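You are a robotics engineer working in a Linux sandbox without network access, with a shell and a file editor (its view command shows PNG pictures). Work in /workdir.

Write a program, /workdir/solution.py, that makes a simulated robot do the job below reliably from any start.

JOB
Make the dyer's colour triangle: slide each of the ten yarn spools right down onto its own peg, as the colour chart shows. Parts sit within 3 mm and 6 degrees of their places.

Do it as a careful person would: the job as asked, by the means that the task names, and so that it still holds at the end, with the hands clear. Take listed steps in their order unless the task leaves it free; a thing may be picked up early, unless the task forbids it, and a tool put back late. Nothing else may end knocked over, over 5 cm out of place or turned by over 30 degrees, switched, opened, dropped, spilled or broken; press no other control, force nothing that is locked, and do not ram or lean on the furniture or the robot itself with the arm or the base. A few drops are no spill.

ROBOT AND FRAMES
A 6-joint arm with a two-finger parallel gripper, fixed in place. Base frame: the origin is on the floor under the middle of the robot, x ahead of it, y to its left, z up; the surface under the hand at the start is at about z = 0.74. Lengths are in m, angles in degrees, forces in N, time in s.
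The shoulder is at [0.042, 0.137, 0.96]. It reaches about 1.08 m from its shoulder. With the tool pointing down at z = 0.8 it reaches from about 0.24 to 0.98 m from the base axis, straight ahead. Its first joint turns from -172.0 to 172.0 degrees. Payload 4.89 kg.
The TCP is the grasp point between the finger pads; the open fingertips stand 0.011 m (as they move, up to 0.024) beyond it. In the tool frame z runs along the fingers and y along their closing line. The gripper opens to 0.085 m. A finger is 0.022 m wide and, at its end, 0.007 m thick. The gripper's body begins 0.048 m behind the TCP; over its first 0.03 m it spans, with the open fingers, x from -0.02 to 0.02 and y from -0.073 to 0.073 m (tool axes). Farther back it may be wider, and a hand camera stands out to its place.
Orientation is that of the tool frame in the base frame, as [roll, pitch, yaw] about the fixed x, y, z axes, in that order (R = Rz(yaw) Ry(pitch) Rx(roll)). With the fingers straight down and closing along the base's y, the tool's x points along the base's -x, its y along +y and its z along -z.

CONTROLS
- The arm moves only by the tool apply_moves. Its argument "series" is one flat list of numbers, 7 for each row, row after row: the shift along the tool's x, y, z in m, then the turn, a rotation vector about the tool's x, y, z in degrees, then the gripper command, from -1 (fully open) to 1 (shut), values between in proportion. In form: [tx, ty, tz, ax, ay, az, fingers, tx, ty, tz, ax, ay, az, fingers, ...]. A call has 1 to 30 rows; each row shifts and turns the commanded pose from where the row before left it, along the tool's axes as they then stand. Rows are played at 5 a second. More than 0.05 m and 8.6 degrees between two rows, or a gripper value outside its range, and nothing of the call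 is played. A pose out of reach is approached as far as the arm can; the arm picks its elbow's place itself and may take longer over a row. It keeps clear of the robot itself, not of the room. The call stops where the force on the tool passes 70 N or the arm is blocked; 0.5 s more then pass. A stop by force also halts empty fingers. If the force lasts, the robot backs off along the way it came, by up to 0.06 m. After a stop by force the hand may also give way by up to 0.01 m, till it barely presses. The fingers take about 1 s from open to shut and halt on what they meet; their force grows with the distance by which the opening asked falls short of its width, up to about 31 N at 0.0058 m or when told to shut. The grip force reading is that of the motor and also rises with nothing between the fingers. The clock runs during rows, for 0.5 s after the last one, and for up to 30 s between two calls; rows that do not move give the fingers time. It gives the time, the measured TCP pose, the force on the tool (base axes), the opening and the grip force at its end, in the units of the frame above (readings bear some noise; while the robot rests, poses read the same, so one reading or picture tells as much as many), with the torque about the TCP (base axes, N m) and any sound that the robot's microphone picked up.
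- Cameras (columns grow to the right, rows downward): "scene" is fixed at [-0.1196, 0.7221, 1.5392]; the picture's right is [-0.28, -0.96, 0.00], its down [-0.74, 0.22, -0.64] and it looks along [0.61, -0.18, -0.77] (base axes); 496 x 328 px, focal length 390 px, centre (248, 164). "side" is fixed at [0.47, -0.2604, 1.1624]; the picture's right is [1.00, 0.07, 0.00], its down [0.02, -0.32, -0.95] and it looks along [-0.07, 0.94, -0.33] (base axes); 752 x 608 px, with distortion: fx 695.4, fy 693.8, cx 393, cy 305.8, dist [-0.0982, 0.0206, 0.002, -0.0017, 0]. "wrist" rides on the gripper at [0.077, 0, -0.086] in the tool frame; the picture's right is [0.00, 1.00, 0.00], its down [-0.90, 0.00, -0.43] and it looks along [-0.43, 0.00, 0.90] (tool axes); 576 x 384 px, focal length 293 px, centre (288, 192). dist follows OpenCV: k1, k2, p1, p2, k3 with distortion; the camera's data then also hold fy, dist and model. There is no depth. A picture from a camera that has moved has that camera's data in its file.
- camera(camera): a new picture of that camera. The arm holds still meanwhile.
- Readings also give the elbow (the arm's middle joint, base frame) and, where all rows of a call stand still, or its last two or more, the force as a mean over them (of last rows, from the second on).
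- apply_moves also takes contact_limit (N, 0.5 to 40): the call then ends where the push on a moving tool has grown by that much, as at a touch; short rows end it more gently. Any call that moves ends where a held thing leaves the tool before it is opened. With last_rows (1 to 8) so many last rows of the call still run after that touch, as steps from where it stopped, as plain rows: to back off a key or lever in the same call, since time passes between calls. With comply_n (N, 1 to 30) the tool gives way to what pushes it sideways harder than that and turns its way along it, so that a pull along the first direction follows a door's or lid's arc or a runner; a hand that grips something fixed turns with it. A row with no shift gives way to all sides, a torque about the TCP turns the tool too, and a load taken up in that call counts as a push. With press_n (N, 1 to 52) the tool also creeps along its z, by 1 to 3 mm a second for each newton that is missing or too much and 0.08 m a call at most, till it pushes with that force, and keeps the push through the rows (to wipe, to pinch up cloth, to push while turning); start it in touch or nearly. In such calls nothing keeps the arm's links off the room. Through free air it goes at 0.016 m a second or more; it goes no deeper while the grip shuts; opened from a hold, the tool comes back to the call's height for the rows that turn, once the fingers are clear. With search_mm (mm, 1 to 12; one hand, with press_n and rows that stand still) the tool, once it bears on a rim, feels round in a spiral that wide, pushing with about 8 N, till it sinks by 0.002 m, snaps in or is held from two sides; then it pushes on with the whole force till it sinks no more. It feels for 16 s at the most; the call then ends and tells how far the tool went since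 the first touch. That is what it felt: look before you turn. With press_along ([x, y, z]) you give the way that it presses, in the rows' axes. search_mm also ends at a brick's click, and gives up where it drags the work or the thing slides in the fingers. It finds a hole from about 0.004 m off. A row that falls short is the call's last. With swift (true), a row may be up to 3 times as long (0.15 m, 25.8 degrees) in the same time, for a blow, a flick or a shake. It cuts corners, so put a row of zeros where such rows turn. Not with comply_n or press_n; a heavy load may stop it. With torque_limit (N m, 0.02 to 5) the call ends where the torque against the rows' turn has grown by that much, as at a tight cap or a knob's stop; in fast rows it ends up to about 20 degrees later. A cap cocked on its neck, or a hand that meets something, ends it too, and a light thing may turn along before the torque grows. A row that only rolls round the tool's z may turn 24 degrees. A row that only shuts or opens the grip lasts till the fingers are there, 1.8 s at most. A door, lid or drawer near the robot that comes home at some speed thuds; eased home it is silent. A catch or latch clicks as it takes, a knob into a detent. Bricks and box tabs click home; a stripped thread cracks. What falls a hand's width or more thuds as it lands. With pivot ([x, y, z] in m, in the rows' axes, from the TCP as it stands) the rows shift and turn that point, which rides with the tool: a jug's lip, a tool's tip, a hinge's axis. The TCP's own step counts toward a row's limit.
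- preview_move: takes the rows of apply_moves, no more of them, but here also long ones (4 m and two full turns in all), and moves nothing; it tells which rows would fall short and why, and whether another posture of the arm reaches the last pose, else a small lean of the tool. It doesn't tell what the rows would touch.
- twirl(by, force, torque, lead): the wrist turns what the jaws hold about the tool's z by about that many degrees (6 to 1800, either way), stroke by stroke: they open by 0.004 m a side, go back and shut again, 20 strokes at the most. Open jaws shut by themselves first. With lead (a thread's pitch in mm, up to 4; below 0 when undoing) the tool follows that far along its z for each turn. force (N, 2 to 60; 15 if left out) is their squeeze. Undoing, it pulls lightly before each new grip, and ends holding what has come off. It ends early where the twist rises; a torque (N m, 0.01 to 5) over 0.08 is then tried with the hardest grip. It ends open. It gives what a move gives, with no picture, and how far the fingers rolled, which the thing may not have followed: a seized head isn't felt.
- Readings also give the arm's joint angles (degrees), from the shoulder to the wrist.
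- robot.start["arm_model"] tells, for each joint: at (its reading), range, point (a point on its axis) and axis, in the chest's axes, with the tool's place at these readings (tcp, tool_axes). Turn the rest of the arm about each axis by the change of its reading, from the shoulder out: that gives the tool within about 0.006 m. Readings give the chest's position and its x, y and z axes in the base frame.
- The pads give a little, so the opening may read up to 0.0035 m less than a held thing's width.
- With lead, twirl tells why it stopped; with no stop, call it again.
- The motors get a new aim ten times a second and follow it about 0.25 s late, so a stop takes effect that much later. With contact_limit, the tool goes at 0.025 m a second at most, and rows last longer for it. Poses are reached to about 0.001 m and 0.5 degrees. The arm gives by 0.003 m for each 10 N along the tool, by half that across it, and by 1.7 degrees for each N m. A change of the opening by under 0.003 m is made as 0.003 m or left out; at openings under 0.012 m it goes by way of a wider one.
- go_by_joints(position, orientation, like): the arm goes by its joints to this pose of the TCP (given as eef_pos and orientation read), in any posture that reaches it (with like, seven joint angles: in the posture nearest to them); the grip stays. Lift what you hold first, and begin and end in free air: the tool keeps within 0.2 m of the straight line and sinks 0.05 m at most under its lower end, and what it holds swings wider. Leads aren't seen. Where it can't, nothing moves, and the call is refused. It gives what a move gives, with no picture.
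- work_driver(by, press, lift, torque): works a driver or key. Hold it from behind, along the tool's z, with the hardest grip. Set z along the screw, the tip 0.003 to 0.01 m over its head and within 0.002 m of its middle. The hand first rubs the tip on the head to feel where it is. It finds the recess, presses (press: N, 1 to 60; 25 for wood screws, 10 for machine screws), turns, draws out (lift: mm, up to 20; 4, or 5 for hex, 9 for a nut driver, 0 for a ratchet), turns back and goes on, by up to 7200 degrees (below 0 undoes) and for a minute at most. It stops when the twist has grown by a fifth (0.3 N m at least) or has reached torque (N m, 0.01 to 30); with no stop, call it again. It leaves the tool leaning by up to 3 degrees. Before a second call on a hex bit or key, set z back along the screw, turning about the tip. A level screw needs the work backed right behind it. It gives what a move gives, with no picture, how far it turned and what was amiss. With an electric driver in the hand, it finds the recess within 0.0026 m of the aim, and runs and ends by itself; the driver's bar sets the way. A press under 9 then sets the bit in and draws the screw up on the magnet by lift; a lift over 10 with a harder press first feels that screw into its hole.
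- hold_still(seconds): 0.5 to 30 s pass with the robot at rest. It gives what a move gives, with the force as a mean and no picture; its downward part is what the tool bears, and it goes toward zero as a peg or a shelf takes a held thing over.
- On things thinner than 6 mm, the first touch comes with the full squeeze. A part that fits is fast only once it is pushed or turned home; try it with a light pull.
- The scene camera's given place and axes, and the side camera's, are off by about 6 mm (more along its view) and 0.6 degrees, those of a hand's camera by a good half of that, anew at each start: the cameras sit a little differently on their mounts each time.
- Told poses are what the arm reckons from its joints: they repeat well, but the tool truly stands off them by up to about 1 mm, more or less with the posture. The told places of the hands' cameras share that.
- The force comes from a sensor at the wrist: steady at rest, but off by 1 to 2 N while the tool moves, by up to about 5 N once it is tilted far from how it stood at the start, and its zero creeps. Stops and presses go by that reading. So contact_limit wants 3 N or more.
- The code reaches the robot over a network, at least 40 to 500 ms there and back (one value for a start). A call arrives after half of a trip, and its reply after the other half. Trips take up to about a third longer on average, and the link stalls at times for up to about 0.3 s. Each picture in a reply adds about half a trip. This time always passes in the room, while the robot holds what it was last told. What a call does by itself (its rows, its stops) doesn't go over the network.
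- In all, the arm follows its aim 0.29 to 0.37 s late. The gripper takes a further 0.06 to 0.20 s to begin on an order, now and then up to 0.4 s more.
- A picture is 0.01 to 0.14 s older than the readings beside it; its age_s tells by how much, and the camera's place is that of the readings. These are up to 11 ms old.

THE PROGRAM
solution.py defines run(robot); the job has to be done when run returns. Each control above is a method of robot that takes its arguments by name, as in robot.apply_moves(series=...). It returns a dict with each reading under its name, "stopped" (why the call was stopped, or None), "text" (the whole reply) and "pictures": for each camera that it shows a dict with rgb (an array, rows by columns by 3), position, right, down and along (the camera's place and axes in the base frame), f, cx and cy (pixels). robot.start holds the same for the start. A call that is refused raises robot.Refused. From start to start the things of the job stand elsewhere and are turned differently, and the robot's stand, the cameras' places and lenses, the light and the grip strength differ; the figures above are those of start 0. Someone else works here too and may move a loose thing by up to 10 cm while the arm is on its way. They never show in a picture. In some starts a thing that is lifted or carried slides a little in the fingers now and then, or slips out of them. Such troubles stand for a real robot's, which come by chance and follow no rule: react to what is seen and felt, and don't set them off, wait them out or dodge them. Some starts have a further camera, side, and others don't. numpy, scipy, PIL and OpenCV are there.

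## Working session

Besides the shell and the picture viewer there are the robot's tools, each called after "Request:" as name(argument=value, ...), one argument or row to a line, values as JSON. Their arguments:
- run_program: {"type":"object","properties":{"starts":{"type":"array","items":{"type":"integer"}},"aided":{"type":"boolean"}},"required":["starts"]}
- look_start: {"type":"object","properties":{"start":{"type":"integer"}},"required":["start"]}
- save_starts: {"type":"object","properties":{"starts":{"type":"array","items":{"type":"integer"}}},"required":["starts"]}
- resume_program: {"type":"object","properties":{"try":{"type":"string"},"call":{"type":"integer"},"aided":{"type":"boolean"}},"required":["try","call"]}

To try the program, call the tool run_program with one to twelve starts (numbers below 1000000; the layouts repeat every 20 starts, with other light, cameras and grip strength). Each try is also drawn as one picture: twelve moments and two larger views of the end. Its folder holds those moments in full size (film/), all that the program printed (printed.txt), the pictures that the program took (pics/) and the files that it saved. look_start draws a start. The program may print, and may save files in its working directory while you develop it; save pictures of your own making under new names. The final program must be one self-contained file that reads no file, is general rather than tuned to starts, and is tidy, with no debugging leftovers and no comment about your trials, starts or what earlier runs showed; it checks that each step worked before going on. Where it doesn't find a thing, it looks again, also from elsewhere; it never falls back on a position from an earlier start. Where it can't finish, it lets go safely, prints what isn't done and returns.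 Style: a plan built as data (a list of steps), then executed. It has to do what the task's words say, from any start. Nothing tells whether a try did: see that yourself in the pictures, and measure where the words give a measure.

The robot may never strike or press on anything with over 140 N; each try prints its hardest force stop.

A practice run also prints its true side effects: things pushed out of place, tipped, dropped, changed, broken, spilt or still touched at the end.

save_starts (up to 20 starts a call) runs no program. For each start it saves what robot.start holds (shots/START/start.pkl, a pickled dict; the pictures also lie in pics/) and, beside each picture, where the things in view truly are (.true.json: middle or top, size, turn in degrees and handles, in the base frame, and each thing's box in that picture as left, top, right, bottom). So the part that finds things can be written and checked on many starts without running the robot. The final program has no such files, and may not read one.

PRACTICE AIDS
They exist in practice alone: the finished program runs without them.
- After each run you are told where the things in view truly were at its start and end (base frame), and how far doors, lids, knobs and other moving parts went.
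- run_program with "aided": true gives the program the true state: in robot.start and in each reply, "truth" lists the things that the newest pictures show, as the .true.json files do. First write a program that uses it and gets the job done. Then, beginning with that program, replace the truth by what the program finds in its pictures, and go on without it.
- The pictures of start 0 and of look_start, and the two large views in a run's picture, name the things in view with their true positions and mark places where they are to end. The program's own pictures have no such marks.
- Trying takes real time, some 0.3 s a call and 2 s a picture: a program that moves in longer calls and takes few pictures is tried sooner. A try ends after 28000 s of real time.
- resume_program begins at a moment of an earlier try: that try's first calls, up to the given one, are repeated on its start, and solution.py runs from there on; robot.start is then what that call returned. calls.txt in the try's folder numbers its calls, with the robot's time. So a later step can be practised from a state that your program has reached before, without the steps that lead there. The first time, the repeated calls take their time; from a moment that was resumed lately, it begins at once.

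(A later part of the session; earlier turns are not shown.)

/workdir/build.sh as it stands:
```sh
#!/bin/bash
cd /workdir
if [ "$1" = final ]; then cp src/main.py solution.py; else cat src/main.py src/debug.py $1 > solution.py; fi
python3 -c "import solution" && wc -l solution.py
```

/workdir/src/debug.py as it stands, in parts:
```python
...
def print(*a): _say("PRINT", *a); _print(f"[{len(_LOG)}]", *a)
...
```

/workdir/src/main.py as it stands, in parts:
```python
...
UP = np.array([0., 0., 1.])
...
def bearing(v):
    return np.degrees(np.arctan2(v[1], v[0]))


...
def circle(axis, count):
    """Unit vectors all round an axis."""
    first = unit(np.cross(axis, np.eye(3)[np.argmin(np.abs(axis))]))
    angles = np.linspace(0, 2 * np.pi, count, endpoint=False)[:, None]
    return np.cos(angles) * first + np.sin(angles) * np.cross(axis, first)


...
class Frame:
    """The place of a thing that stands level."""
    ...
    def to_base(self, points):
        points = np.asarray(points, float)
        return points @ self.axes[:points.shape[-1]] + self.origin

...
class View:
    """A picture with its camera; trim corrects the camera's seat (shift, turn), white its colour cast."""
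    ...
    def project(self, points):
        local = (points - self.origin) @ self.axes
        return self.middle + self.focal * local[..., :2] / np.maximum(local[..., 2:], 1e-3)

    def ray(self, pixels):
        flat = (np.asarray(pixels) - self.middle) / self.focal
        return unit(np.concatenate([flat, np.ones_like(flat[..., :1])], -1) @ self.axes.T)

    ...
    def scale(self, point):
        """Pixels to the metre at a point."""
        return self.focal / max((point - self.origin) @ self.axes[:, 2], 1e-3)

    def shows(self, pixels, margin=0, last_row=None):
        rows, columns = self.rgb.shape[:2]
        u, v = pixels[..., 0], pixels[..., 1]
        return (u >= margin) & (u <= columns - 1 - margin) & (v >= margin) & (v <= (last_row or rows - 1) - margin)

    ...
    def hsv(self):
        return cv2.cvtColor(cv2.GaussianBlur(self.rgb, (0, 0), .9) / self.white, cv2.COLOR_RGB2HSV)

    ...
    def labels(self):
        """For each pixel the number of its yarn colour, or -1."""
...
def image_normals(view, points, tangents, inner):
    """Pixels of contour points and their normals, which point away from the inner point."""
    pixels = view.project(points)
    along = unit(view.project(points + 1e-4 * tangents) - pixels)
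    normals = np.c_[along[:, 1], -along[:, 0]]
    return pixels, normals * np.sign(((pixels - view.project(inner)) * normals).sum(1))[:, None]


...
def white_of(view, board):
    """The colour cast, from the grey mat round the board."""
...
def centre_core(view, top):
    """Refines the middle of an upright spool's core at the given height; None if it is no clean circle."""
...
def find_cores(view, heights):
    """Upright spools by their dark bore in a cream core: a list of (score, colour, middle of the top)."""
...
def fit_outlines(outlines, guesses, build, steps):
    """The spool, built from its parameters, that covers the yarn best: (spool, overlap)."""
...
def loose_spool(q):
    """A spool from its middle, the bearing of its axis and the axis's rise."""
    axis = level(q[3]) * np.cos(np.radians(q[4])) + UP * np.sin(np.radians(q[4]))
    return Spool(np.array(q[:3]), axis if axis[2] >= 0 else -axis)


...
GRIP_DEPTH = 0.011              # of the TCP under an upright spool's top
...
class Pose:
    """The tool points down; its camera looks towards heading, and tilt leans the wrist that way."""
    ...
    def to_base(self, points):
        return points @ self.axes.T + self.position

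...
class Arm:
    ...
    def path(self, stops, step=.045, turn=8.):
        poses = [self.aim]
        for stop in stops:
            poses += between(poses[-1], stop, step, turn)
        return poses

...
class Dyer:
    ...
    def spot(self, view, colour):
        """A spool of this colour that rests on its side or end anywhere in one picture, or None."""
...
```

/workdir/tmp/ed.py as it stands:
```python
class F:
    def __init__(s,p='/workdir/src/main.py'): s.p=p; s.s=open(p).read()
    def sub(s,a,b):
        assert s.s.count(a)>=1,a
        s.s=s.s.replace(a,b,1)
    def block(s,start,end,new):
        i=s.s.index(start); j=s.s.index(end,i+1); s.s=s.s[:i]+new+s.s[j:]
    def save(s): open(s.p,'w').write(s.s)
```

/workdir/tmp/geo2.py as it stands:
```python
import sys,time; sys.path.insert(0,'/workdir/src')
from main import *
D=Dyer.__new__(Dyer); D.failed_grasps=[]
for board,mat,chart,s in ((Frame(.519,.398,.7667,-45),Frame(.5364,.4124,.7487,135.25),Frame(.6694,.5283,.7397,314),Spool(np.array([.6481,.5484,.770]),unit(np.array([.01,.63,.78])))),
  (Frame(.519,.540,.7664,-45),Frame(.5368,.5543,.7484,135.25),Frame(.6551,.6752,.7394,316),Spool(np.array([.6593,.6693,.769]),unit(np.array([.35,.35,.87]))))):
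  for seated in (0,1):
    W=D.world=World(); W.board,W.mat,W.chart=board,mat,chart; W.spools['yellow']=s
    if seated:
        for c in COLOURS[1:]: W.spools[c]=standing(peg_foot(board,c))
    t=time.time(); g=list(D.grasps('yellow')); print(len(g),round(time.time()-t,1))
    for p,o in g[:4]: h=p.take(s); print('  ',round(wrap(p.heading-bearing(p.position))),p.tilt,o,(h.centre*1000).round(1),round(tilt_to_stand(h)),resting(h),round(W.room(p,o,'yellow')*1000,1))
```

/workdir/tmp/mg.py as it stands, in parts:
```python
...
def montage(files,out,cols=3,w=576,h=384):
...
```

```bash
cd /workdir && cat > tmp/e29.py <<'EOF'
import sys; sys.path.insert(0,'/workdir/tmp')
from ed import F
f=F()
f.sub('''    count, _, boxes, middles = cv2.connectedComponentsWithStats(cv2.morphologyEx(mask, cv2.MORPH_CLOSE, np.ones((5, 5))))
''','''    mask = cv2.morphologyEx(mask, cv2.MORPH_CLOSE, np.ones((5, 5)))
    count, _, boxes, middles = cv2.connectedComponentsWithStats(mask)
''')
f.sub('''        pixels, normals = image_normals(view, points, np.cross(spool.axis, np.vstack([bore_round, rim_round])), spool.top)
''','''        tangents = np.cross(spool.axis, np.vstack([bore_round, rim_round]))
        pixels, normals = image_normals(view, points, tangents, spool.top)
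''')
f.sub('''    count = int(max(1, np.ceil(np.linalg.norm(end.position - start.position) / step), np.ceil(np.hypot(swing, lean) / turn)))
''','''    count = int(np.ceil(max(1, np.linalg.norm(end.position - start.position) / step, np.hypot(swing, lean) / turn)))
''')
f.sub('''        distances = {other: np.linalg.norm(spool.centre - self.spools[colour].centre) for other, spool in self.spools.items()}
''','''        centre = self.spools[colour].centre
        distances = {other: np.linalg.norm(spool.centre - centre) for other, spool in self.spools.items()}
''')
f.sub('''            spool, overlap = fit_outlines([outline], guesses, lambda q: loose_spool([*q[:2], z, q[2], 0]), (.004, .004, 15))
''','''            spool, overlap = fit_outlines([outline], guesses, lambda q: loose_spool([*q[:2], z, q[2], 0]),
                                          (.004, .004, 15))
''')
f.sub('''"""Measures a spool that lies or leans near a point, by its outline from three sides; False if it is not there."""''',
'''"""Measures a spool that lies or leans near a point from three sides; False if it is not there."""''')
f.sub('''                yield Pose(spool.top - UP * GRIP_DEPTH, heading, tilt), abs(heading - bearing(spool.centre)) / 90 - tilt / 4
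''','''                cost = abs(heading - bearing(spool.centre)) / 90 - tilt / 4
                yield Pose(spool.top - UP * GRIP_DEPTH, heading, tilt), cost
''')
f.sub('''        depths = ((.006, 0, 0), (.012, 0, 1), (.013, .006, 5))     # TCP short of the axis, off it to the free side, cost
''','''        depths = ((.006, 0, 0), (.012, 0, 1), (.013, .006, 5))  # TCP short of the axis, off it to the free side, cost
''')
f.sub('''        spots = [world.mat.to_base([x, y, height]) for x in np.arange(-.3, .301, .03) for y in np.arange(-.12, .121, .03)]
''','''        spots = [world.mat.to_base([x, y, height])
                 for x in np.arange(-.3, .301, .03) for y in np.arange(-.12, .121, .03)]
''')
f.sub('''        spots.sort(key=lambda spot: np.linalg.norm(spot - self.arm.aim.position) + 2 * max(0, np.linalg.norm(spot[:2]) - .7))
''','''        here = self.arm.aim.position
        spots.sort(key=lambda spot: np.linalg.norm(spot - here) + 2 * max(0, np.linalg.norm(spot[:2]) - .7))
''')
f.sub('''        return sorted((heading for heading in rooms if rooms[heading] > 0), key=lambda heading: -min(rooms[heading], .005))
''','''        free = [heading for heading in rooms if rooms[heading] > 0]
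        return sorted(free, key=lambda heading: -min(rooms[heading], .005))
''')
f.sub('''"""Brings the held spool over its peg and measures both: the heading, or None if it can't go on as things are."""''',
'''"""Brings the held spool over its peg and measures both: the heading, or None if it can't go on so."""''')
f.save()
EOF
python3 tmp/e29.py && awk 'length>120 {print FILENAME": "FNR": "length}' src/main.py; python3 tmp/geo2.py | grep -v '^  ' && ./build.sh final && cmp solution.py src/main.py
```

```text
80 5.8
34 7.7
48 5.3
27 7.4
1424 solution.py
```

Request:
run_program(
  starts=[200,321,442,563,684,805,926,1047,1168,1289],
)

```text
start 200: the program ran to its end; ended at 258 s after 239 calls; force stops 0; side effects: none; picture: runs/018_start200/film.png
truly, at the start (base frame, m): triangle peg board middle [0.501, 0.593, 0.776], turned -45.0 degrees; yellow yarn spool middle [0.665, 0.346, 0.772], turned -3.0 degrees; gold yarn spool middle [0.231, 0.764, 0.772], turned 96.0 degrees; green yarn spool middle [0.703, 0.475, 0.772], turned 65.0 degrees; orange yarn spool middle [0.388, 0.859, 0.772], turned -85.0 degrees; brown yarn spool middle [0.686, 0.537, 0.772], turned 108.0 degrees; teal yarn spool middle [0.352, 0.713, 0.772], turned 133.0 degrees; red yarn spool middle [0.577, 0.383, 0.772], turned 123.0 degrees; pink yarn spool middle [0.336, 0.831, 0.772], turned -114.0 degrees; purple yarn spool middle [0.279, 0.668, 0.772], turned 135.0 degrees; blue yarn spool middle [0.626, 0.449, 0.772], turned -149.0 degrees; black work board middle [0.499, 0.59, 0.744], turned -45.0 degrees
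truly, at the end (base frame, m): triangle peg board middle [0.501, 0.592, 0.776], turned -45.0 degrees; yellow yarn spool middle [0.562, 0.653, 0.79], turned 18.0 degrees; gold yarn spool middle [0.5, 0.637, 0.79], turned 75.0 degrees; green yarn spool middle [0.545, 0.592, 0.79], turned 63.0 degrees; orange yarn spool middle [0.438, 0.62, 0.79], turned -95.0 degrees; brown yarn spool middle [0.483, 0.575, 0.79], turned 121.0 degrees; teal yarn spool middle [0.529, 0.53, 0.79], turned 115.0 degrees; red yarn spool middle [0.376, 0.603, 0.79], turned 147.0 degrees; pink yarn spool middle [0.422, 0.558, 0.79], turned -128.0 degrees; purple yarn spool middle [0.467, 0.514, 0.79], turned 116.0 degrees; blue yarn spool middle [0.512, 0.468, 0.79], turned -141.0 degrees; black work board middle [0.499, 0.59, 0.744], turned -45.0 degrees; standing colour chart middle [0.689, 0.782, 0.873], turned -45.0 degrees
Not done: yellow not seen on their pegs.

start 321: the program ran to its end; ended at 244 s after 188 calls; force stops 0; side effects: none; picture: runs/018_start321/film.png
truly, at the start (base frame, m): triangle peg board middle [0.43, 0.522, 0.776], turned -45.0 degrees; yellow yarn spool middle [0.587, 0.308, 0.772], turned 10.0 degrees; gold yarn spool middle [0.192, 0.664, 0.772], turned 149.0 degrees; green yarn spool middle [0.678, 0.37, 0.772], turned -65.0 degrees; orange yarn spool middle [0.375, 0.707, 0.772], turned -77.0 degrees; brown yarn spool middle [0.622, 0.45, 0.772], turned 174.0 degrees; teal yarn spool middle [0.283, 0.665, 0.772], turned -151.0 degrees; red yarn spool middle [0.506, 0.301, 0.772], turned -40.0 degrees; pink yarn spool middle [0.291, 0.78, 0.772], turned -106.0 degrees; purple yarn spool middle [0.209, 0.598, 0.772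], turned 135.0 degrees; blue yarn spool middle [0.548, 0.373, 0.772], turned -48.0 degrees
truly, at the end (base frame, m): triangle peg board middle [0.43, 0.522, 0.776], turned -45.0 degrees; yellow yarn spool middle [0.491, 0.584, 0.79], turned 31.0 degrees; gold yarn spool middle [0.43, 0.567, 0.79], turned 127.0 degrees; green yarn spool middle [0.475, 0.522, 0.79], turned -46.0 degrees; orange yarn spool middle [0.368, 0.551, 0.79], turned -84.0 degrees; brown yarn spool middle [0.413, 0.506, 0.79], turned -171.0 degrees; teal yarn spool middle [0.459, 0.46, 0.79], turned -172.0 degrees; red yarn spool middle [0.306, 0.534, 0.79], turned -12.0 degrees; pink yarn spool middle [0.351, 0.489, 0.79], turned -126.0 degrees; purple yarn spool middle [0.397, 0.444, 0.79], turned 113.0 degrees; blue yarn spool middle [0.442, 0.398, 0.79], turned -39.0 degrees; black work board middle [0.428, 0.52, 0.744], turned -45.0 degrees; standing colour chart middle [0.619, 0.71, 0.873], turned -45.0 degrees
All ten spools sit on their pegs.

start 442: the program ran to its end; ended at 262 s after 192 calls; force stops 0; side effects: none; picture: runs/018_start442/film.png
truly, at the start (base frame, m): triangle peg board middle [0.623, 0.007, 0.776], turned -90.0 degrees; yellow yarn spool middle [0.588, -0.324, 0.772], turned -41.0 degrees; gold yarn spool middle [0.48, 0.379, 0.763], turned -25.0 degrees; green yarn spool middle [0.675, -0.278, 0.772], turned 26.0 degrees; orange yarn spool middle [0.707, 0.228, 0.772], turned 155.0 degrees; brown yarn spool middle [0.703, -0.202, 0.772], turned -126.0 degrees; teal yarn spool middle [0.619, 0.212, 0.772], turned 164.0 degrees; red yarn spool middle [0.52, -0.203, 0.772], turned -85.0 degrees; pink yarn spool middle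 [0.699, 0.292, 0.772], turned -163.0 degrees; purple yarn spool middle [0.519, 0.217, 0.772], turned 90.0 degrees; blue yarn spool middle [0.62, -0.198, 0.772], turned -11.0 degrees; black work board middle [0.62, 0.007, 0.744], turned -90.0 degrees; standing colour chart middle [0.896, 0.01, 0.873], turned -90.0 degrees
truly, at the end (base frame, m): triangle peg board middle [0.623, 0.007, 0.776], turned -90.0 degrees; yellow yarn spool middle [0.71, 0.007, 0.79], turned -11.0 degrees; gold yarn spool middle [0.655, 0.039, 0.79], turned -60.0 degrees; green yarn spool middle [0.655, -0.025, 0.79], turned 28.0 degrees; orange yarn spool middle [0.599, 0.071, 0.79], turned 129.0 degrees; brown yarn spool middle [0.599, 0.007, 0.79], turned -104.0 degrees; teal yarn spool middle [0.6, -0.057, 0.79], turned 139.0 degrees; red yarn spool middle [0.544, 0.103, 0.79], turned -53.0 degrees; pink yarn spool middle [0.544, 0.039, 0.79], turned 179.0 degrees; purple yarn spool middle [0.544, -0.025, 0.79], turned 65.0 degrees; blue yarn spool middle [0.544, -0.089, 0.79], turned -3.0 degrees; black work board middle [0.62, 0.007, 0.744], turned -90.0 degrees; standing colour chart middle [0.896, 0.01, 0.873], turned -90.0 degrees
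All ten spools sit on their pegs.

start 563: the program ran to its end; ended at 282 s after 221 calls; force stops 0; side effects: none; picture: runs/018_start563/film.png
truly, at the start (base frame, m): triangle peg board middle [0.624, 0.015, 0.776], turned -90.0 degrees; yellow yarn spool middle [0.566, -0.255, 0.772], turned 64.0 degrees; gold yarn spool middle [0.541, 0.394, 0.756], turned 179.0 degrees; green yarn spool middle [0.692, -0.264, 0.772], turned 38.0 degrees; orange yarn spool middle [0.715, 0.222, 0.772], turned -143.0 degrees; brown yarn spool middle [0.712, -0.194, 0.772], turned 42.0 degrees; teal yarn spool middle [0.597, 0.214, 0.772], turned -19.0 degrees; red yarn spool middle [0.52, -0.195, 0.772], turned -85.0 degrees; pink yarn spool middle [0.64, 0.3, 0.772], turned -51.0 degrees; purple yarn spool middle [0.52, 0.225, 0.772], turned 90.0 degrees; blue yarn spool middle [0.605, -0.173, 0.772], turned -158.0 degrees; black work board middle [0.62, 0.015, 0.744], turned -90.0 degrees; standing colour chart middle [0.89, 0.015, 0.873], turned -90.0 degrees
truly, at the end (base frame, m): triangle peg board middle [0.624, 0.015, 0.776], turned -90.0 degrees; yellow yarn spool middle [0.711, 0.015, 0.79], turned 89.0 degrees; gold yarn spool middle [0.656, 0.047, 0.79], turned 58.0 degrees; green yarn spool middle [0.656, -0.017, 0.79], turned 58.0 degrees; orange yarn spool middle [0.6, 0.079, 0.79], turned -153.0 degrees; brown yarn spool middle [0.6, 0.015, 0.79], turned 59.0 degrees; teal yarn spool middle [0.6, -0.049, 0.79], turned -42.0 degrees; red yarn spool middle [0.544, 0.111, 0.79], turned -53.0 degrees; pink yarn spool middle [0.545, 0.047, 0.79], turned -70.0 degrees; purple yarn spool middle [0.545, -0.017, 0.79], turned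 65.0 degrees; blue yarn spool middle [0.545, -0.081, 0.79], turned -151.0 degrees; black work board middle [0.62, 0.015, 0.744], turned -90.0 degrees; standing colour chart middle [0.89, 0.015, 0.873], turned -90.0 degrees
place teal: the teal spool was not between the fingers
All ten spools sit on their pegs.

start 684: the program ran to its end; ended at 227 s after 188 calls; force stops 0; side effects: none; picture: runs/018_start684/film.png
truly, at the start (base frame, m): triangle peg board middle [0.489, 0.443, 0.776], turned -124.0 degrees; yellow yarn spool middle [0.665, 0.205, 0.772], turned -3.0 degrees; gold yarn spool middle [0.231, 0.598, 0.772], turned 85.0 degrees; green yarn spool middle [0.704, 0.269, 0.772], turned -116.0 degrees; orange yarn spool middle [0.415, 0.692, 0.772], turned 78.0 degrees; brown yarn spool middle [0.757, 0.387, 0.772], turned 20.0 degrees; teal yarn spool middle [0.354, 0.594, 0.772], turned -151.0 degrees; red yarn spool middle [0.576, 0.23, 0.772], turned -40.0 degrees; pink yarn spool middle [0.354, 0.726, 0.772], turned -15.0 degrees; purple yarn spool middle [0.279, 0.527, 0.772], turned 135.0 degrees; blue yarn spool middle [0.626, 0.284, 0.772], turned 147.0 degrees; black work board middle [0.499, 0.449, 0.744], turned -45.0 degrees; standing colour chart middle [0.687, 0.648, 0.873], turned -44.0 degrees
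truly, at the end (base frame, m): triangle peg board middle [0.489, 0.443, 0.776], turned -124.0 degrees; yellow yarn spool middle [0.56, 0.394, 0.79], turned 15.0 degrees; gold yarn spool middle [0.532, 0.452, 0.79], turned 57.0 degrees; green yarn spool middle [0.497, 0.4, 0.79], turned -98.0 degrees; orange yarn spool middle [0.505, 0.51, 0.79], turned 65.0 degrees; brown yarn spool middle [0.469, 0.457, 0.79], turned 38.0 degrees; teal yarn spool middle [0.433, 0.404, 0.79], turned -168.0 degrees; red yarn spool middle [0.477, 0.567, 0.79], turned -12.0 degrees; pink yarn spool middle [0.441, 0.515, 0.79], turned -29.0 degrees; purple yarn spool middle [0.405, 0.462, 0.79], turned 121.0 degrees; blue yarn spool middle [0.369, 0.409, 0.79], turned 171.0 degrees; black work board middle [0.499, 0.449, 0.744], turned -45.0 degrees; standing colour chart middle [0.687, 0.648, 0.873], turned -44.0 degrees
All ten spools sit on their pegs.

start 805: the program ran to its end; ended at 234 s after 199 calls; force stops 0; side effects: none; picture: runs/018_start805/film.png
truly, at the start (base frame, m): triangle peg board middle [0.624, 0.215, 0.776], turned -90.0 degrees; yellow yarn spool middle [0.589, -0.109, 0.772], turned 69.0 degrees; gold yarn spool middle [0.565, 0.505, 0.772], turned 127.0 degrees; green yarn spool middle [0.661, -0.067, 0.772], turned 105.0 degrees; orange yarn spool middle [0.715, 0.385, 0.772], turned -122.0 degrees; brown yarn spool middle [0.717, 0.009, 0.772], turned 94.0 degrees; teal yarn spool middle [0.62, 0.42, 0.772], turned 164.0 degrees; red yarn spool middle [0.539, 0.023, 0.772], turned -68.0 degrees; pink yarn spool middle [0.705, 0.481, 0.772], turned -79.0 degrees; purple yarn spool middle [0.531, 0.414, 0.772], turned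 -91.0 degrees; blue yarn spool middle [0.62, 0.01, 0.772], turned -11.0 degrees; black work board middle [0.62, 0.215, 0.744], turned -90.0 degrees
truly, at the end (base frame, m): triangle peg board middle [0.624, 0.215, 0.776], turned -90.0 degrees; yellow yarn spool middle [0.71, 0.215, 0.79], turned 96.0 degrees; gold yarn spool middle [0.655, 0.247, 0.79], turned 88.0 degrees; green yarn spool middle [0.655, 0.183, 0.79], turned 126.0 degrees; orange yarn spool middle [0.6, 0.279, 0.79], turned -125.0 degrees; brown yarn spool middle [0.6, 0.215, 0.79], turned 123.0 degrees; teal yarn spool middle [0.6, 0.151, 0.79], turned 144.0 degrees; red yarn spool middle [0.545, 0.311, 0.79], turned -41.0 degrees; pink yarn spool middle [0.544, 0.247, 0.79], turned -88.0 degrees; purple yarn spool middle [0.544, 0.183, 0.79], turned -111.0 degrees; blue yarn spool middle [0.544, 0.119, 0.79], turned 1.0 degrees; black work board middle [0.62, 0.215, 0.744], turned -90.0 degrees; standing colour chart middle [0.89, 0.215, 0.873], turned -90.0 degrees
place gold: the gold spool was not between the fingers
All ten spools sit on their pegs.

start 926: the program ran to its end; ended at 229 s after 200 calls; force stops 0; side effects: none; picture: runs/018_start926/film.png
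truly, at the start (base frame, m): triangle peg board middle [0.501, 0.522, 0.776], turned -45.0 degrees; yellow yarn spool middle [0.665, 0.276, 0.772], turned -3.0 degrees; gold yarn spool middle [0.221, 0.713, 0.772], turned -125.0 degrees; green yarn spool middle [0.723, 0.369, 0.772], turned -174.0 degrees; orange yarn spool middle [0.428, 0.704, 0.772], turned 48.0 degrees; brown yarn spool middle [0.686, 0.467, 0.772], turned 108.0 degrees; teal yarn spool middle [0.354, 0.665, 0.772], turned -151.0 degrees; red yarn spool middle [0.576, 0.301, 0.772], turned -40.0 degrees; pink yarn spool middle [0.383, 0.774, 0.772], turned -130.0 degrees; purple yarn spool middle [0.295, 0.588, 0.772], turned -124.0 degrees; blue yarn spool middle [0.643, 0.339, 0.772], turned -69.0 degrees; black work board middle [0.499, 0.52, 0.744], turned -45.0 degrees; standing colour chart middle [0.689, 0.71, 0.873], turned -45.0 degrees
truly, at the end (base frame, m): triangle peg board middle [0.501, 0.522, 0.776], turned -45.0 degrees; yellow yarn spool middle [0.563, 0.583, 0.79], turned 20.0 degrees; gold yarn spool middle [0.5, 0.566, 0.79], turned -150.0 degrees; green yarn spool middle [0.546, 0.521, 0.79], turned -169.0 degrees; orange yarn spool middle [0.439, 0.55, 0.79], turned 41.0 degrees; brown yarn spool middle [0.484, 0.504, 0.79], turned 115.0 degrees; teal yarn spool middle [0.529, 0.459, 0.79], turned -174.0 degrees; red yarn spool middle [0.377, 0.533, 0.79], turned -13.0 degrees; pink yarn spool middle [0.422, 0.488, 0.79], turned -144.0 degrees; purple yarn spool middle [0.468, 0.442, 0.79], turned -144.0 degrees; blue yarn spool middle [0.513, 0.397, 0.79], turned -68.0 degrees; black work board middle [0.499, 0.52, 0.744], turned -45.0 degrees; standing colour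 chart middle [0.689, 0.71, 0.873], turned -45.0 degrees
place green: the green spool left the fingers
All ten spools sit on their pegs.

start 1047: the program ran to its end; ended at 251 s after 192 calls; force stops 0; side effects: none; picture: runs/018_start1047/film.png
truly, at the start (base frame, m): triangle peg board middle [0.536, 0.416, 0.776], turned -45.0 degrees; yellow yarn spool middle [0.7, 0.17, 0.772], turned -3.0 degrees; gold yarn spool middle [0.255, 0.598, 0.772], turned 146.0 degrees; green yarn spool middle [0.749, 0.234, 0.772], turned -152.0 degrees; orange yarn spool middle [0.481, 0.601, 0.772], turned -77.0 degrees; brown yarn spool middle [0.747, 0.356, 0.772], turned 126.0 degrees; teal yarn spool middle [0.356, 0.552, 0.772], turned -111.0 degrees; red yarn spool middle [0.612, 0.194, 0.772], turned -40.0 degrees; pink yarn spool middle [0.445, 0.67, 0.772], turned 131.0 degrees; purple yarn spool middle [0.315, 0.491, 0.772], turned 135.0 degrees; blue yarn spool middle [0.679, 0.269, 0.772], turned 34.0 degrees; black work board middle [0.534, 0.414, 0.744], turned -45.0 degrees
truly, at the end (base frame, m): triangle peg board middle [0.537, 0.416, 0.776], turned -45.0 degrees; yellow yarn spool middle [0.598, 0.478, 0.79], turned 22.0 degrees; gold yarn spool middle [0.536, 0.461, 0.79], turned 115.0 degrees; green yarn spool middle [0.581, 0.416, 0.79], turned -134.0 degrees; orange yarn spool middle [0.474, 0.445, 0.79], turned -86.0 degrees; brown yarn spool middle [0.52, 0.4, 0.79], turned 130.0 degrees; teal yarn spool middle [0.565, 0.354, 0.79], turned -152.0 degrees; red yarn spool middle [0.412, 0.429, 0.79], turned -12.0 degrees; pink yarn spool middle [0.458, 0.383, 0.79], turned 114.0 degrees; purple yarn spool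 middle [0.503, 0.338, 0.79], turned 101.0 degrees; blue yarn spool middle [0.548, 0.292, 0.79], turned 40.0 degrees; black work board middle [0.534, 0.414, 0.744], turned -45.0 degrees; standing colour chart middle [0.738, 0.599, 0.873], turned -46.0 degrees
All ten spools sit on their pegs.

start 1168: the program ran to its end; ended at 307 s after 232 calls; force stops 0; side effects: none; picture: runs/018_start1168/film.png
truly, at the start (base frame, m): triangle peg board middle [0.466, 0.487, 0.776], turned -45.0 degrees; yellow yarn spool middle [0.623, 0.265, 0.772], turned -39.0 degrees; gold yarn spool middle [0.211, 0.659, 0.772], turned 7.0 degrees; green yarn spool middle [0.704, 0.322, 0.772], turned 71.0 degrees; orange yarn spool middle [0.407, 0.699, 0.772], turned -24.0 degrees; brown yarn spool middle [0.651, 0.431, 0.772], turned 108.0 degrees; teal yarn spool middle [0.294, 0.619, 0.772], turned 60.0 degrees; red yarn spool middle [0.541, 0.265, 0.772], turned -40.0 degrees; pink yarn spool middle [0.33, 0.767, 0.772], turned 127.0 degrees; purple yarn spool middle [0.248, 0.579, 0.772], turned -130.0 degrees; blue yarn spool middle [0.608, 0.339, 0.772], turned 34.0 degrees
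truly, at the end (base frame, m): triangle peg board middle [0.466, 0.487, 0.776], turned -45.0 degrees; yellow yarn spool middle [0.527, 0.548, 0.79], turned 7.0 degrees; gold yarn spool middle [0.466, 0.531, 0.79], turned -17.0 degrees; green yarn spool middle [0.511, 0.487, 0.79], turned 90.0 degrees; orange yarn spool middle [0.404, 0.514, 0.79], turned -32.0 degrees; brown yarn spool middle [0.449, 0.47, 0.79], turned 120.0 degrees; teal yarn spool middle [0.494, 0.424, 0.79], turned 37.0 degrees; red yarn spool middle [0.342, 0.498, 0.79], turned -58.0 degrees; pink yarn spool middle [0.387, 0.453, 0.79], turned 110.0 degrees; purple yarn spool middle [0.432, 0.407, 0.79], turned -154.0 degrees; blue yarn spool middle [0.478, 0.363, 0.79], turned 41.0 degrees; black work board middle [0.463, 0.484, 0.744], turned -45.0 degrees; standing colour chart middle [0.654, 0.675, 0.873], turned -45.0 degrees
place yellow: the yellow spool was not between the fingers
place red: the red spool left the fingers
All ten spools sit on their pegs.

start 1289: the program ran to its end; ended at 266 s after 189 calls; force stops 0; side effects: none; picture: runs/018_start1289/film.png
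truly, at the start (base frame, m): triangle peg board middle [0.466, 0.487, 0.776], turned -45.0 degrees; yellow yarn spool middle [0.629, 0.24, 0.772], turned -3.0 degrees; gold yarn spool middle [0.219, 0.651, 0.772], turned 172.0 degrees; green yarn spool middle [0.704, 0.322, 0.772], turned 71.0 degrees; orange yarn spool middle [0.386, 0.701, 0.772], turned -137.0 degrees; brown yarn spool middle [0.68, 0.376, 0.772], turned -148.0 degrees; teal yarn spool middle [0.318, 0.629, 0.772], turned -151.0 degrees; red yarn spool middle [0.568, 0.269, 0.772], turned -111.0 degrees; pink yarn spool middle [0.336, 0.732, 0.772], turned -161.0 degrees; purple yarn spool middle [0.244, 0.562, 0.772], turned 135.0 degrees; blue yarn spool middle [0.608, 0.339, 0.772], turned 34.0 degrees
truly, at the end (base frame, m): triangle peg board middle [0.466, 0.487, 0.776], turned -45.0 degrees; yellow yarn spool middle [0.527, 0.549, 0.79], turned 22.0 degrees; gold yarn spool middle [0.465, 0.532, 0.79], turned 149.0 degrees; green yarn spool middle [0.51, 0.487, 0.79], turned 135.0 degrees; orange yarn spool middle [0.403, 0.516, 0.79], turned -176.0 degrees; brown yarn spool middle [0.449, 0.471, 0.79], turned -131.0 degrees; teal yarn spool middle [0.494, 0.425, 0.79], turned -174.0 degrees; red yarn spool middle [0.342, 0.499, 0.79], turned -89.0 degrees; pink yarn spool middle [0.387, 0.454, 0.79], turned -176.0 degrees; purple yarn spool middle [0.432, 0.409, 0.79], turned 112.0 degrees; blue yarn spool middle [0.477, 0.363, 0.79], turned 42.0 degrees; black work board middle [0.463, 0.484, 0.744], turned -45.0 degrees; standing colour chart middle [0.654, 0.675, 0.873], turned -45.0 degrees
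All ten spools sit on their pegs.
```

```bash
cd /workdir && cat runs/018_start200/printed.txt; ls runs/018_start200/pics | tail -40; tail -62 runs/018_start200/calls.txt | cut -c1-140; cat tmp/mg.py; cat tmp/rl.py
```

```text
Not done: yellow not seen on their pegs.
207_wrist.json
207_wrist.png
210_wrist.json
210_wrist.png
215_wrist.json
215_wrist.png
217_wrist.json
217_wrist.png
221_wrist.json
221_wrist.png
224_wrist.json
224_wrist.png
228_wrist.json
228_wrist.png
231_wrist.json
231_wrist.png
234_wrist.json
234_wrist.png
237_wrist.json
237_wrist.png
241_wrist.json
241_wrist.png
244_wrist.json
244_wrist.png
247_wrist.json
247_wrist.png
250_wrist.json
250_wrist.png
254_wrist.json
254_wrist.png
257_wrist.json
257_wrist.png
260_wrist.json
260_wrist.png
263_wrist.json
263_wrist.png
266_wrist.json
266_wrist.png
270_wrist.json
270_wrist.png
178 192.9 s preview_move
179 195.1 s apply_moves
180 195.2 s camera
181 196.5 s apply_moves
182 198.8 s apply_moves
183 198.9 s camera
184 200.6 s apply_moves
185 200.7 s preview_move
186 203.3 s apply_moves
187 203.4 s camera
188 204.7 s apply_moves
189 204.8 s camera
190 207.9 s apply_moves
191 209.4 s apply_moves
192 210.5 s apply_moves
193 210.6 s camera
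194 210.9 s preview_move
195 213.4 s apply_moves
196 213.5 s camera
197 215.9 s preview_move
198 218.0 s apply_moves
199 218.1 s camera
200 218.5 s preview_move
201 221.2 s apply_moves
202 221.3 s camera
203 221.8 s preview_move
204 223.7 s apply_moves
205 223.8 s camera
206 224.3 s preview_move
207 226.2 s apply_moves
208 226.4 s camera
209 226.7 s preview_move
210 229.4 s apply_moves
211 229.5 s camera
212 231.6 s preview_move
213 233.6 s apply_moves
214 233.7 s camera
215 234.1 s preview_move
216 236.8 s apply_moves
217 236.9 s camera
218 237.2 s preview_move
219 239.2 s apply_moves
220 239.3 s camera
221 239.9 s preview_move
222 241.8 s apply_moves
223 241.9 s camera
224 242.3 s preview_move
225 243.8 s apply_moves
226 243.9 s camera
227 244.2 s preview_move
228 247.0 s apply_moves
229 247.1 s camera
230 249.3 s preview_move
231 251.2 s apply_moves
232 251.4 s camera
233 251.8 s preview_move
234 254.5 s apply_moves
235 254.6 s camera
236 254.9 s preview_move
237 256.8 s apply_moves
238 257.1 s camera
239 258.3 s apply_moves
import sys,cv2,numpy as np
def montage(files,out,cols=3,w=576,h=384):
    ims=[]
    for f in files:
        im=cv2.imread(f) if isinstance(f,str) else f
        im=cv2.resize(im,(w,h),interpolation=cv2.INTER_AREA)
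        if isinstance(f,str): cv2.putText(im,f.split('/')[-1][:-4],(5,16),0,0.5,(0,255,0),1)
        ims.append(im)
    while len(ims)%cols: ims.append(np.zeros_like(ims[0]))
    cv2.imwrite(out,np.vstack([np.hstack(ims[i:i+cols]) for i in range(0,len(ims),cols)]))
if __name__=='__main__': montage(sys.argv[3:],sys.argv[1],int(sys.argv[2]))
"""load a run: calls with pictures, poses, truth"""
import pickle, glob, json, re, sys, os
import numpy as np, cv2
sys.path.insert(0,'/workdir/src')
import main as M
from main import *
class Run:
    def __init__(s, d):
        s.d=d; s.L,s.S=pickle.load(open(d+'/log.pkl','rb'))
        files=sorted((f for f in glob.glob(d+'/pics/*.png') if int(os.path.basename(f).split('_')[0])>0), key=lambda f:int(os.path.basename(f).split('_')[0]))
        cams=[i+1 for i,(n,k,r) in enumerate(s.L) if n=='camera']
        s.file=dict(zip(cams,files))
        s.txt=open(d+'/log.txt').read().splitlines()
        s.trim=np.zeros(6); s.white=np.array([1.05,1,.95]); s.board=None
        for l in s.txt:
            m=re.match(r'\[\d+\] fit_trim (.*)',l)
            if m:
                t=eval(m.group(1)); s.trim=np.r_[np.array(t[1])/1000,np.radians(t[2])]; s.board=Frame(*np.array(t[3])/1000,t[4]); break
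        c=[i for i in cams if 'wrist' in s.L[i-1][2]['pictures']][0]
        if s.board: s.white=white_of(s.view(c),s.board)
    def view(s,i):
        n,k,r=s.L[i-1]; p=dict(r['pictures'][k['camera']]); p['rgb']=cv2.imread(s.file[i])[...,::-1]
        j=json.load(open(s.file[i][:-3]+'json')); assert np.allclose(j['position'],p['position'],atol=2e-4),(i,s.file[i])
        return View(p,s.trim if k['camera']=='wrist' else np.zeros(6),s.white)
    def reading(s,i):
        for n,k,r in s.L[i-1::-1]:
            if 'eef_pos' in r: return r
        return s.S
    def pose(s,i):
        a=Arm.__new__(Arm); a.read(s.reading(i)); return a.pose
    def truth(s,i):
        T={}
        for n,k,r in s.L[:i]:
            for t in r.get('truth') or []:
                if 'spool' in t['name'] or 'board' in t['name']: T[t['name'].split()[0]]=t
        return T
    def lines(s,key):
        for l in s.txt:
            m=re.match(r'\[(\d+)\] '+key+r' (.*)',l)
            if m:
                try: yield int(m.group(1)), eval(m.group(2))
                except Exception: yield int(m.group(1)), m.group(2)
def crop(view, centre, half, k, marks=()):
    u,v=np.int32(np.round(centre)); img=cv2.copyMakeBorder(np.uint8(view.rgb)[...,::-1],400,400,400,400,0)[v-half+400:v+half+400,u-half+400:u+half+400]
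    img=cv2.resize(img,None,fx=k,fy=k,interpolation=cv2.INTER_CUBIC)
    for pts,col in marks:
        for p in pts: cv2.circle(img,tuple(int(x) for x in np.round((p-[u-half,v-half]+.5)*k-.5)),1,col,-1)
    return img
```

View /workdir/runs/018_start200/film.png

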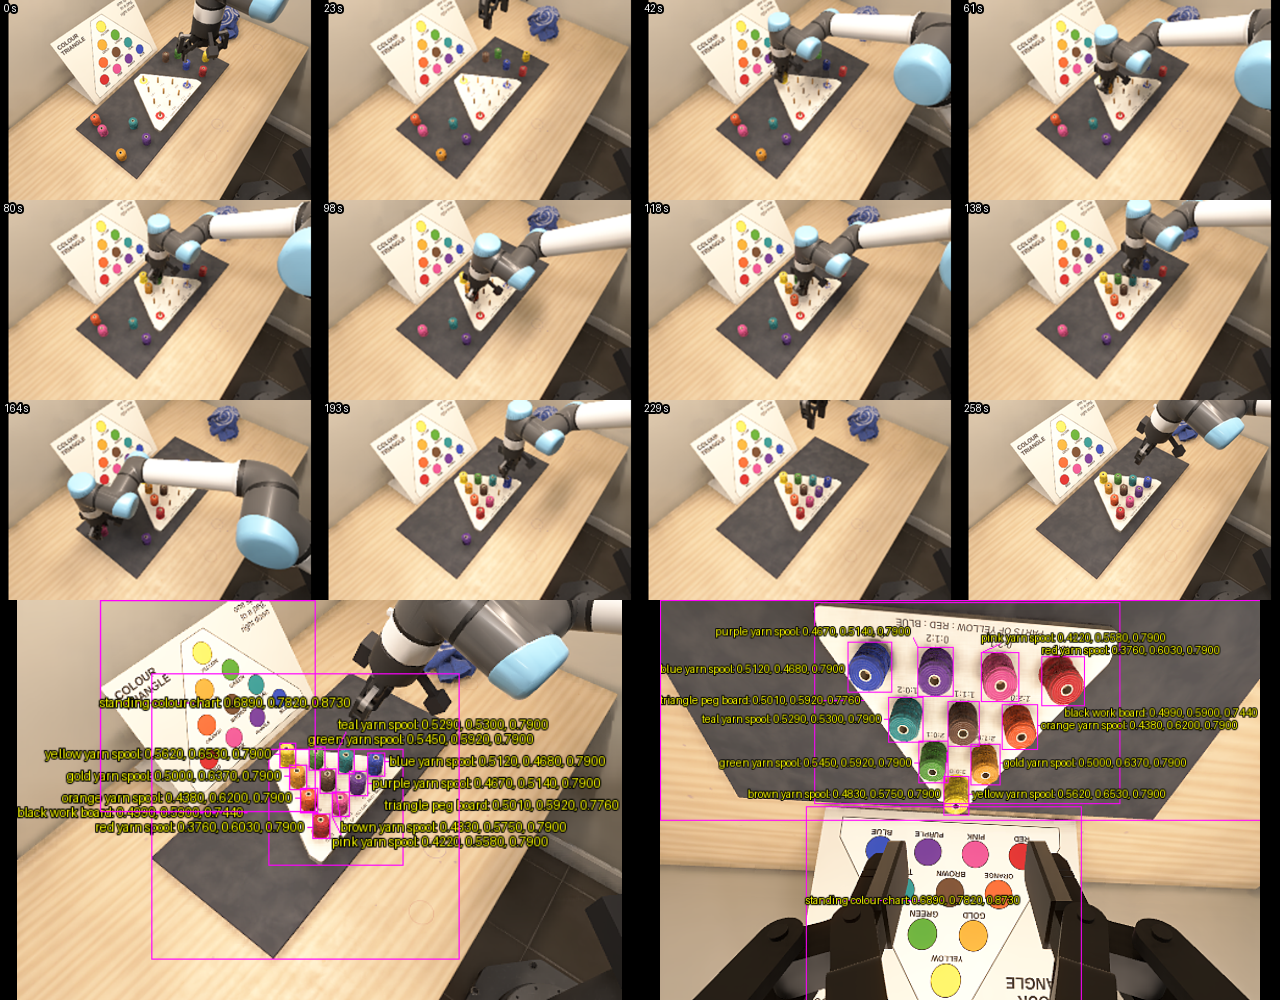

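```bash
cd /workdir && cat > tmp/insp.py <<'EOF'
import sys,json,glob,cv2; sys.path.insert(0,'/workdir/src'); sys.path.insert(0,'/workdir/tmp')
from main import *
import main as M
from mg import montage
d='runs/018_start200/pics/'
def load(n):
    p=json.load(open(d+n+'_wrist.json')); p['rgb']=cv2.imread(d+n+'_wrist.png')[...,::-1]; return p
fs=sorted(f.split('/')[-1][:3] for f in glob.glob(d+'*_wrist.png'))
board=Frame(.4845,.5755,.767,-45)
v=View(load(fs[1])); white=white_of(v,board); print(white)
ims=[]
for n in fs[-12:]:
    v=View(load(n),white=white)
    top=np.array([.562,.653,.813]); px=v.project(top)
    cs=[(round(s,2),c,(t*1000).round(1)) for s,c,t in find_cores(v,[.813,.795]) if np.linalg.norm(v.project(t)-px)<12]
    u,w=np.int32(px)
    print(n,px.round(),round(v.scale(top)),round(np.degrees(np.arccos(-v.ray(px)[2]))),cs)
    ims.append(cv2.resize(np.uint8(v.rgb)[max(0,w-36):w+24,max(0,u-30):u+30,::-1],(300,300),interpolation=cv2.INTER_CUBIC))
montage(ims,'tmp/o.png',4,300,300)
EOF
python3 tmp/insp.py
```

```text
[1.084959   0.9706611  0.94477874]
234 [281. 210.] 768 47 []
237 [288. 215.] 1906 30 [(0.87, 'yellow', array([567.7, 663.5, 795. ])), (0.73, 'yellow', array([561. , 655.3, 813. ]))]
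241 [283. 200.] 594 27 []
244 [334. 203.] 791 46 []
247 [230. 198.] 807 46 []
250 [280. 211.] 769 47 []
254 [289. 215.] 1904 30 [(0.85, 'yellow', array([567.6, 663.8, 795. ])), (0.72, 'yellow', array([561. , 655.5, 813. ]))]
257 [203. 275.] 1705 44 []
260 [282. 199.] 594 27 []
263 [331. 203.] 790 46 []
266 [230. 197.] 807 46 []
270 [280. 211.] 769 47 []
```

View /workdir/tmp/o.png

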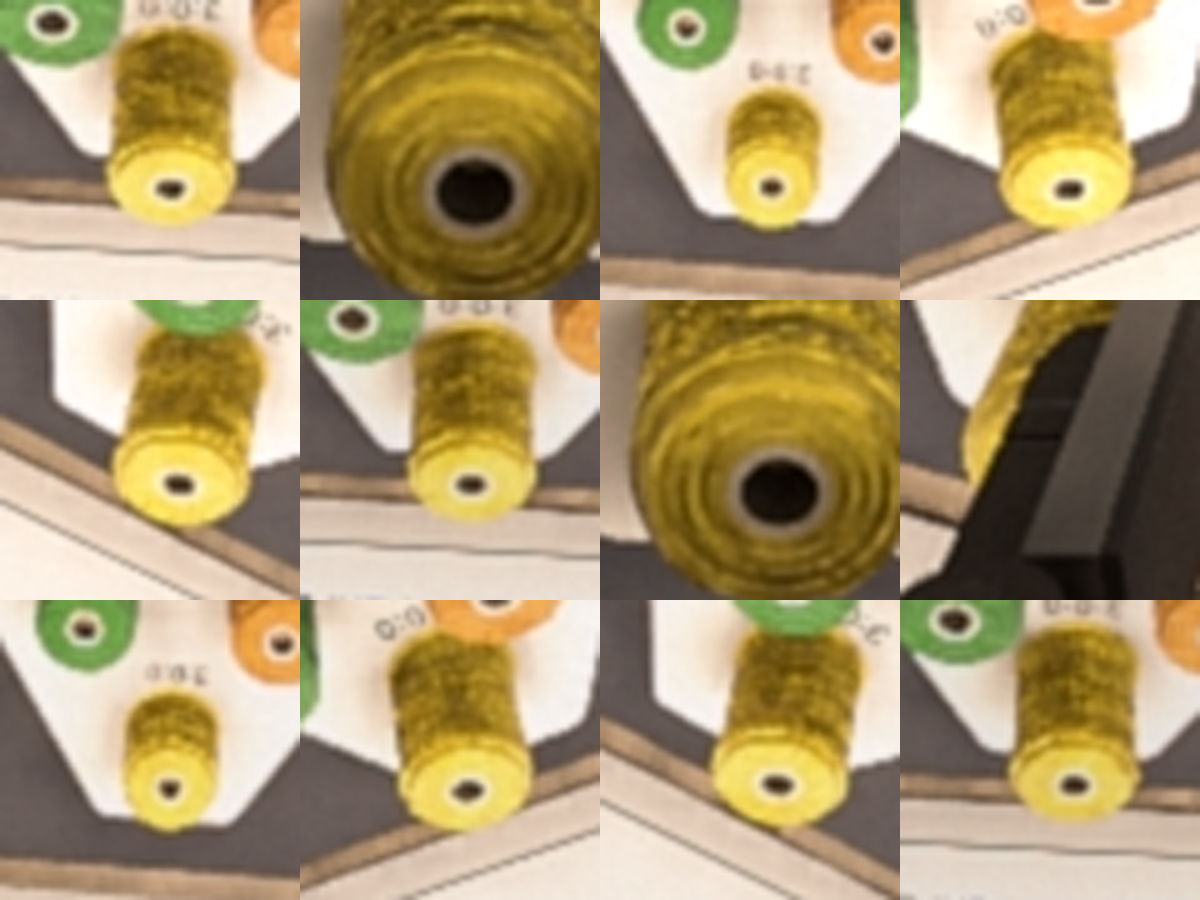

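```bash
cd /workdir && cat >> tmp/insp.py <<'EOF'
print('----')
for n in fs[-12:]+fs[1:6]:
    v=View(load(n),white=white)
    top=np.array([.561,.6553,.813]) if int(n)>100 else np.array([.665,.346,.795])
    t=centre_core(v,top)
    if t is not None: top=t
    face=np.vstack([top+r*circle(UP,24) for r in (.009,.011,.013)]); px=v.project(face)
    if not v.shows(px).all(): continue
    u,w=np.int32(np.round(px)).T
    print(n,t is not None,'rgb',np.median(v.rgb[w,u],0),'hsv',np.median(v.hsv[w,u],0).round(2),'sat p20/80',np.percentile(v.hsv[w,u,1],[20,80]).round(2),'lab',round((v.labels[w,u]>=0).mean(),2))
EOF
python3 tmp/insp.py | sed -n '/----/,$p'
```

```text
----
234 True rgb [249.  224.  107.5] hsv [ 60.74   0.48 229.91] sat p20/80 [0.46 0.52] lab 0.28
237 True rgb [121.   95.   22.5] hsv [ 50.45   0.78 108.86] sat p20/80 [0.75 0.82] lab 1.0
241 True rgb [247. 220.  97.] hsv [ 59.76   0.53 227.93] sat p20/80 [0.48 0.57] lab 0.51
244 True rgb [255. 234. 112.] hsv [ 63.42   0.5  239.51] sat p20/80 [0.47 0.54] lab 0.36
247 True rgb [253. 227. 105.] hsv [ 60.43   0.52 232.  ] sat p20/80 [0.49 0.55] lab 0.51
250 True rgb [233.  208.  100.5] hsv [ 60.17   0.5  214.46] sat p20/80 [0.46 0.56] lab 0.25
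254 True rgb [131.5 103.5  27. ] hsv [ 50.81   0.77 120.91] sat p20/80 [0.74 0.8 ] lab 1.0
257 False rgb [48.  39.5 33. ] hsv [41.61  0.21 44.57] sat p20/80 [0.16 0.33] lab 0.14
260 True rgb [240. 217.  97.] hsv [ 60.98   0.52 222.78] sat p20/80 [0.49 0.57] lab 0.28
263 True rgb [243. 219. 106.] hsv [ 60.83   0.49 224.29] sat p20/80 [0.47 0.52] lab 0.1
266 True rgb [244.  220.  102.5] hsv [ 60.98   0.51 224.95] sat p20/80 [0.49 0.55] lab 0.32
270 True rgb [227. 201.  89.] hsv [ 58.41   0.52 208.01] sat p20/80 [0.5  0.57] lab 0.47
003 False rgb [157.  128.   48.5] hsv [ 49.05   0.5  135.25] sat p20/80 [0.36 0.68] lab 0.47
007 False rgb [201.5 160.5  77.5] hsv [ 48.81   0.54 183.08] sat p20/80 [0.38 0.65] lab 0.53
```

```bash
cd /workdir && ls shots | tr '\n' ' '; ls runs | wc -l; ls shots/0 shots/0/pics; cat shots/0/pics/*wrist.true.json | head -c 900; ls runs/018_start200; ls tmp/*.py | tr '\n' ' '
```

```text
0 1 10 11 12 13 14 15 16 17 18 19 2 22 23 24 26 27 28 3 30 33 35 36 4 42 43 44 46 47 48 5 50 53 55 59 6 60 61 62 63 64 65 66 67 68 69 7 70 71 72 73 74 75 76 77 78 79 8 9 65
shots/0:
pics
start.pkl

shots/0/pics:
000_scene.json
000_scene.png
000_scene.true.json
000_side.json
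000_side.png
000_side.true.json
000_wrist.json
000_wrist.png
000_wrist.true.json
{"time_s": 0.0, "things": [{"name": "triangle peg board", "centre": [0.501, 0.593, 0.776], "size": [0.3, 0.247, 0.054], "yaw": -45.0, "tilt": 0, "foot_top_z": [0.749, 0.803], "box": [443, 0, 576, 155]}, {"name": "yellow yarn spool", "centre": [0.665, 0.346, 0.772], "size": [0.034, 0.032, 0.046], "yaw": -3.0, "tilt": 0, "foot_top_z": [0.749, 0.795], "box": [373, 193, 405, 227]}, {"name": "gold yarn spool", "centre": [0.231, 0.764, 0.772], "size": [0.034, 0.032, 0.046], "yaw": 96.0, "tilt": 0, "foot_top_z": [0.749, 0.795]}, {"name": "green yarn spool", "centre": [0.703, 0.475, 0.772], "size": [0.034, 0.032, 0.046], "yaw": 65.0, "tilt": 0, "foot_top_z": [0.749, 0.795], "box": [453, 215, 491, 249]}, {"name": "orange yarn spool", "centre": [0.388, 0.859, 0.772], "size": [0.034, 0.032, 0.046], "yaw": -85.0, "tilt": 0, "foot_top_z": [0.749, 0.795]}, {"name": "brown yarn spool", "centre": [0.686calls.txt
film
film.png
pics
printed.txt
solution.py
tmp/b1.py tmp/cases.py tmp/chart.py tmp/ck.py tmp/col.py tmp/dims.py tmp/e20.py tmp/e21.py tmp/e22.py tmp/e23.py tmp/e24.py tmp/e25.py tmp/e26.py tmp/e27.py tmp/e28.py tmp/e29.py tmp/ed.py tmp/geo.py tmp/geo2.py tmp/h1.py tmp/h2.py tmp/h3.py tmp/hand.py tmp/insp.py tmp/main_v1.py tmp/main_v2.py tmp/main_v3.py tmp/mg.py tmp/mont.py tmp/p0_old.py tmp/rl.py tmp/settle.py tmp/t1.py tmp/tr.py 
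```

Request:
save_starts(
  starts=[2000,2001,2002,2003,2004,2005,2006,2007,2008,2009,2010,2011,2012,2013,2014,2015,2016,2017,2018,2019],
)

```text
shots/2000: start.pkl, pics/000_scene.true.json, pics/000_wrist.true.json, pics/000_side.true.json
shots/2001: start.pkl, pics/000_scene.true.json, pics/000_wrist.true.json, pics/000_side.true.json
shots/2002: start.pkl, pics/000_scene.true.json, pics/000_wrist.true.json, pics/000_side.true.json
shots/2003: start.pkl, pics/000_scene.true.json, pics/000_wrist.true.json, pics/000_side.true.json
shots/2004: start.pkl, pics/000_scene.true.json, pics/000_wrist.true.json, pics/000_side.true.json
shots/2005: start.pkl, pics/000_scene.true.json, pics/000_wrist.true.json, pics/000_side.true.json
shots/2006: start.pkl, pics/000_scene.true.json, pics/000_wrist.true.json, pics/000_side.true.json
shots/2007: start.pkl, pics/000_scene.true.json, pics/000_wrist.true.json, pics/000_side.true.json
shots/2008: start.pkl, pics/000_scene.true.json, pics/000_wrist.true.json, pics/000_side.true.json
shots/2009: start.pkl, pics/000_scene.true.json, pics/000_wrist.true.json, pics/000_side.true.json
shots/2010: start.pkl, pics/000_scene.true.json, pics/000_wrist.true.json, pics/000_side.true.json
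shots/2011: start.pkl, pics/000_scene.true.json, pics/000_wrist.true.json, pics/000_side.true.json
shots/2012: start.pkl, pics/000_scene.true.json, pics/000_wrist.true.json, pics/000_side.true.json
shots/2013: start.pkl, pics/000_scene.true.json, pics/000_wrist.true.json, pics/000_side.true.json
shots/2014: start.pkl, pics/000_scene.true.json, pics/000_wrist.true.json, pics/000_side.true.json
shots/2015: start.pkl, pics/000_scene.true.json, pics/000_wrist.true.json, pics/000_side.true.json
shots/2016: start.pkl, pics/000_scene.true.json, pics/000_wrist.true.json, pics/000_side.true.json
shots/2017: start.pkl, pics/000_scene.true.json, pics/000_wrist.true.json, pics/000_side.true.json
shots/2018: start.pkl, pics/000_scene.true.json, pics/000_wrist.true.json, pics/000_side.true.json
shots/2019: start.pkl, pics/000_scene.true.json, pics/000_wrist.true.json, pics/000_side.true.json
```

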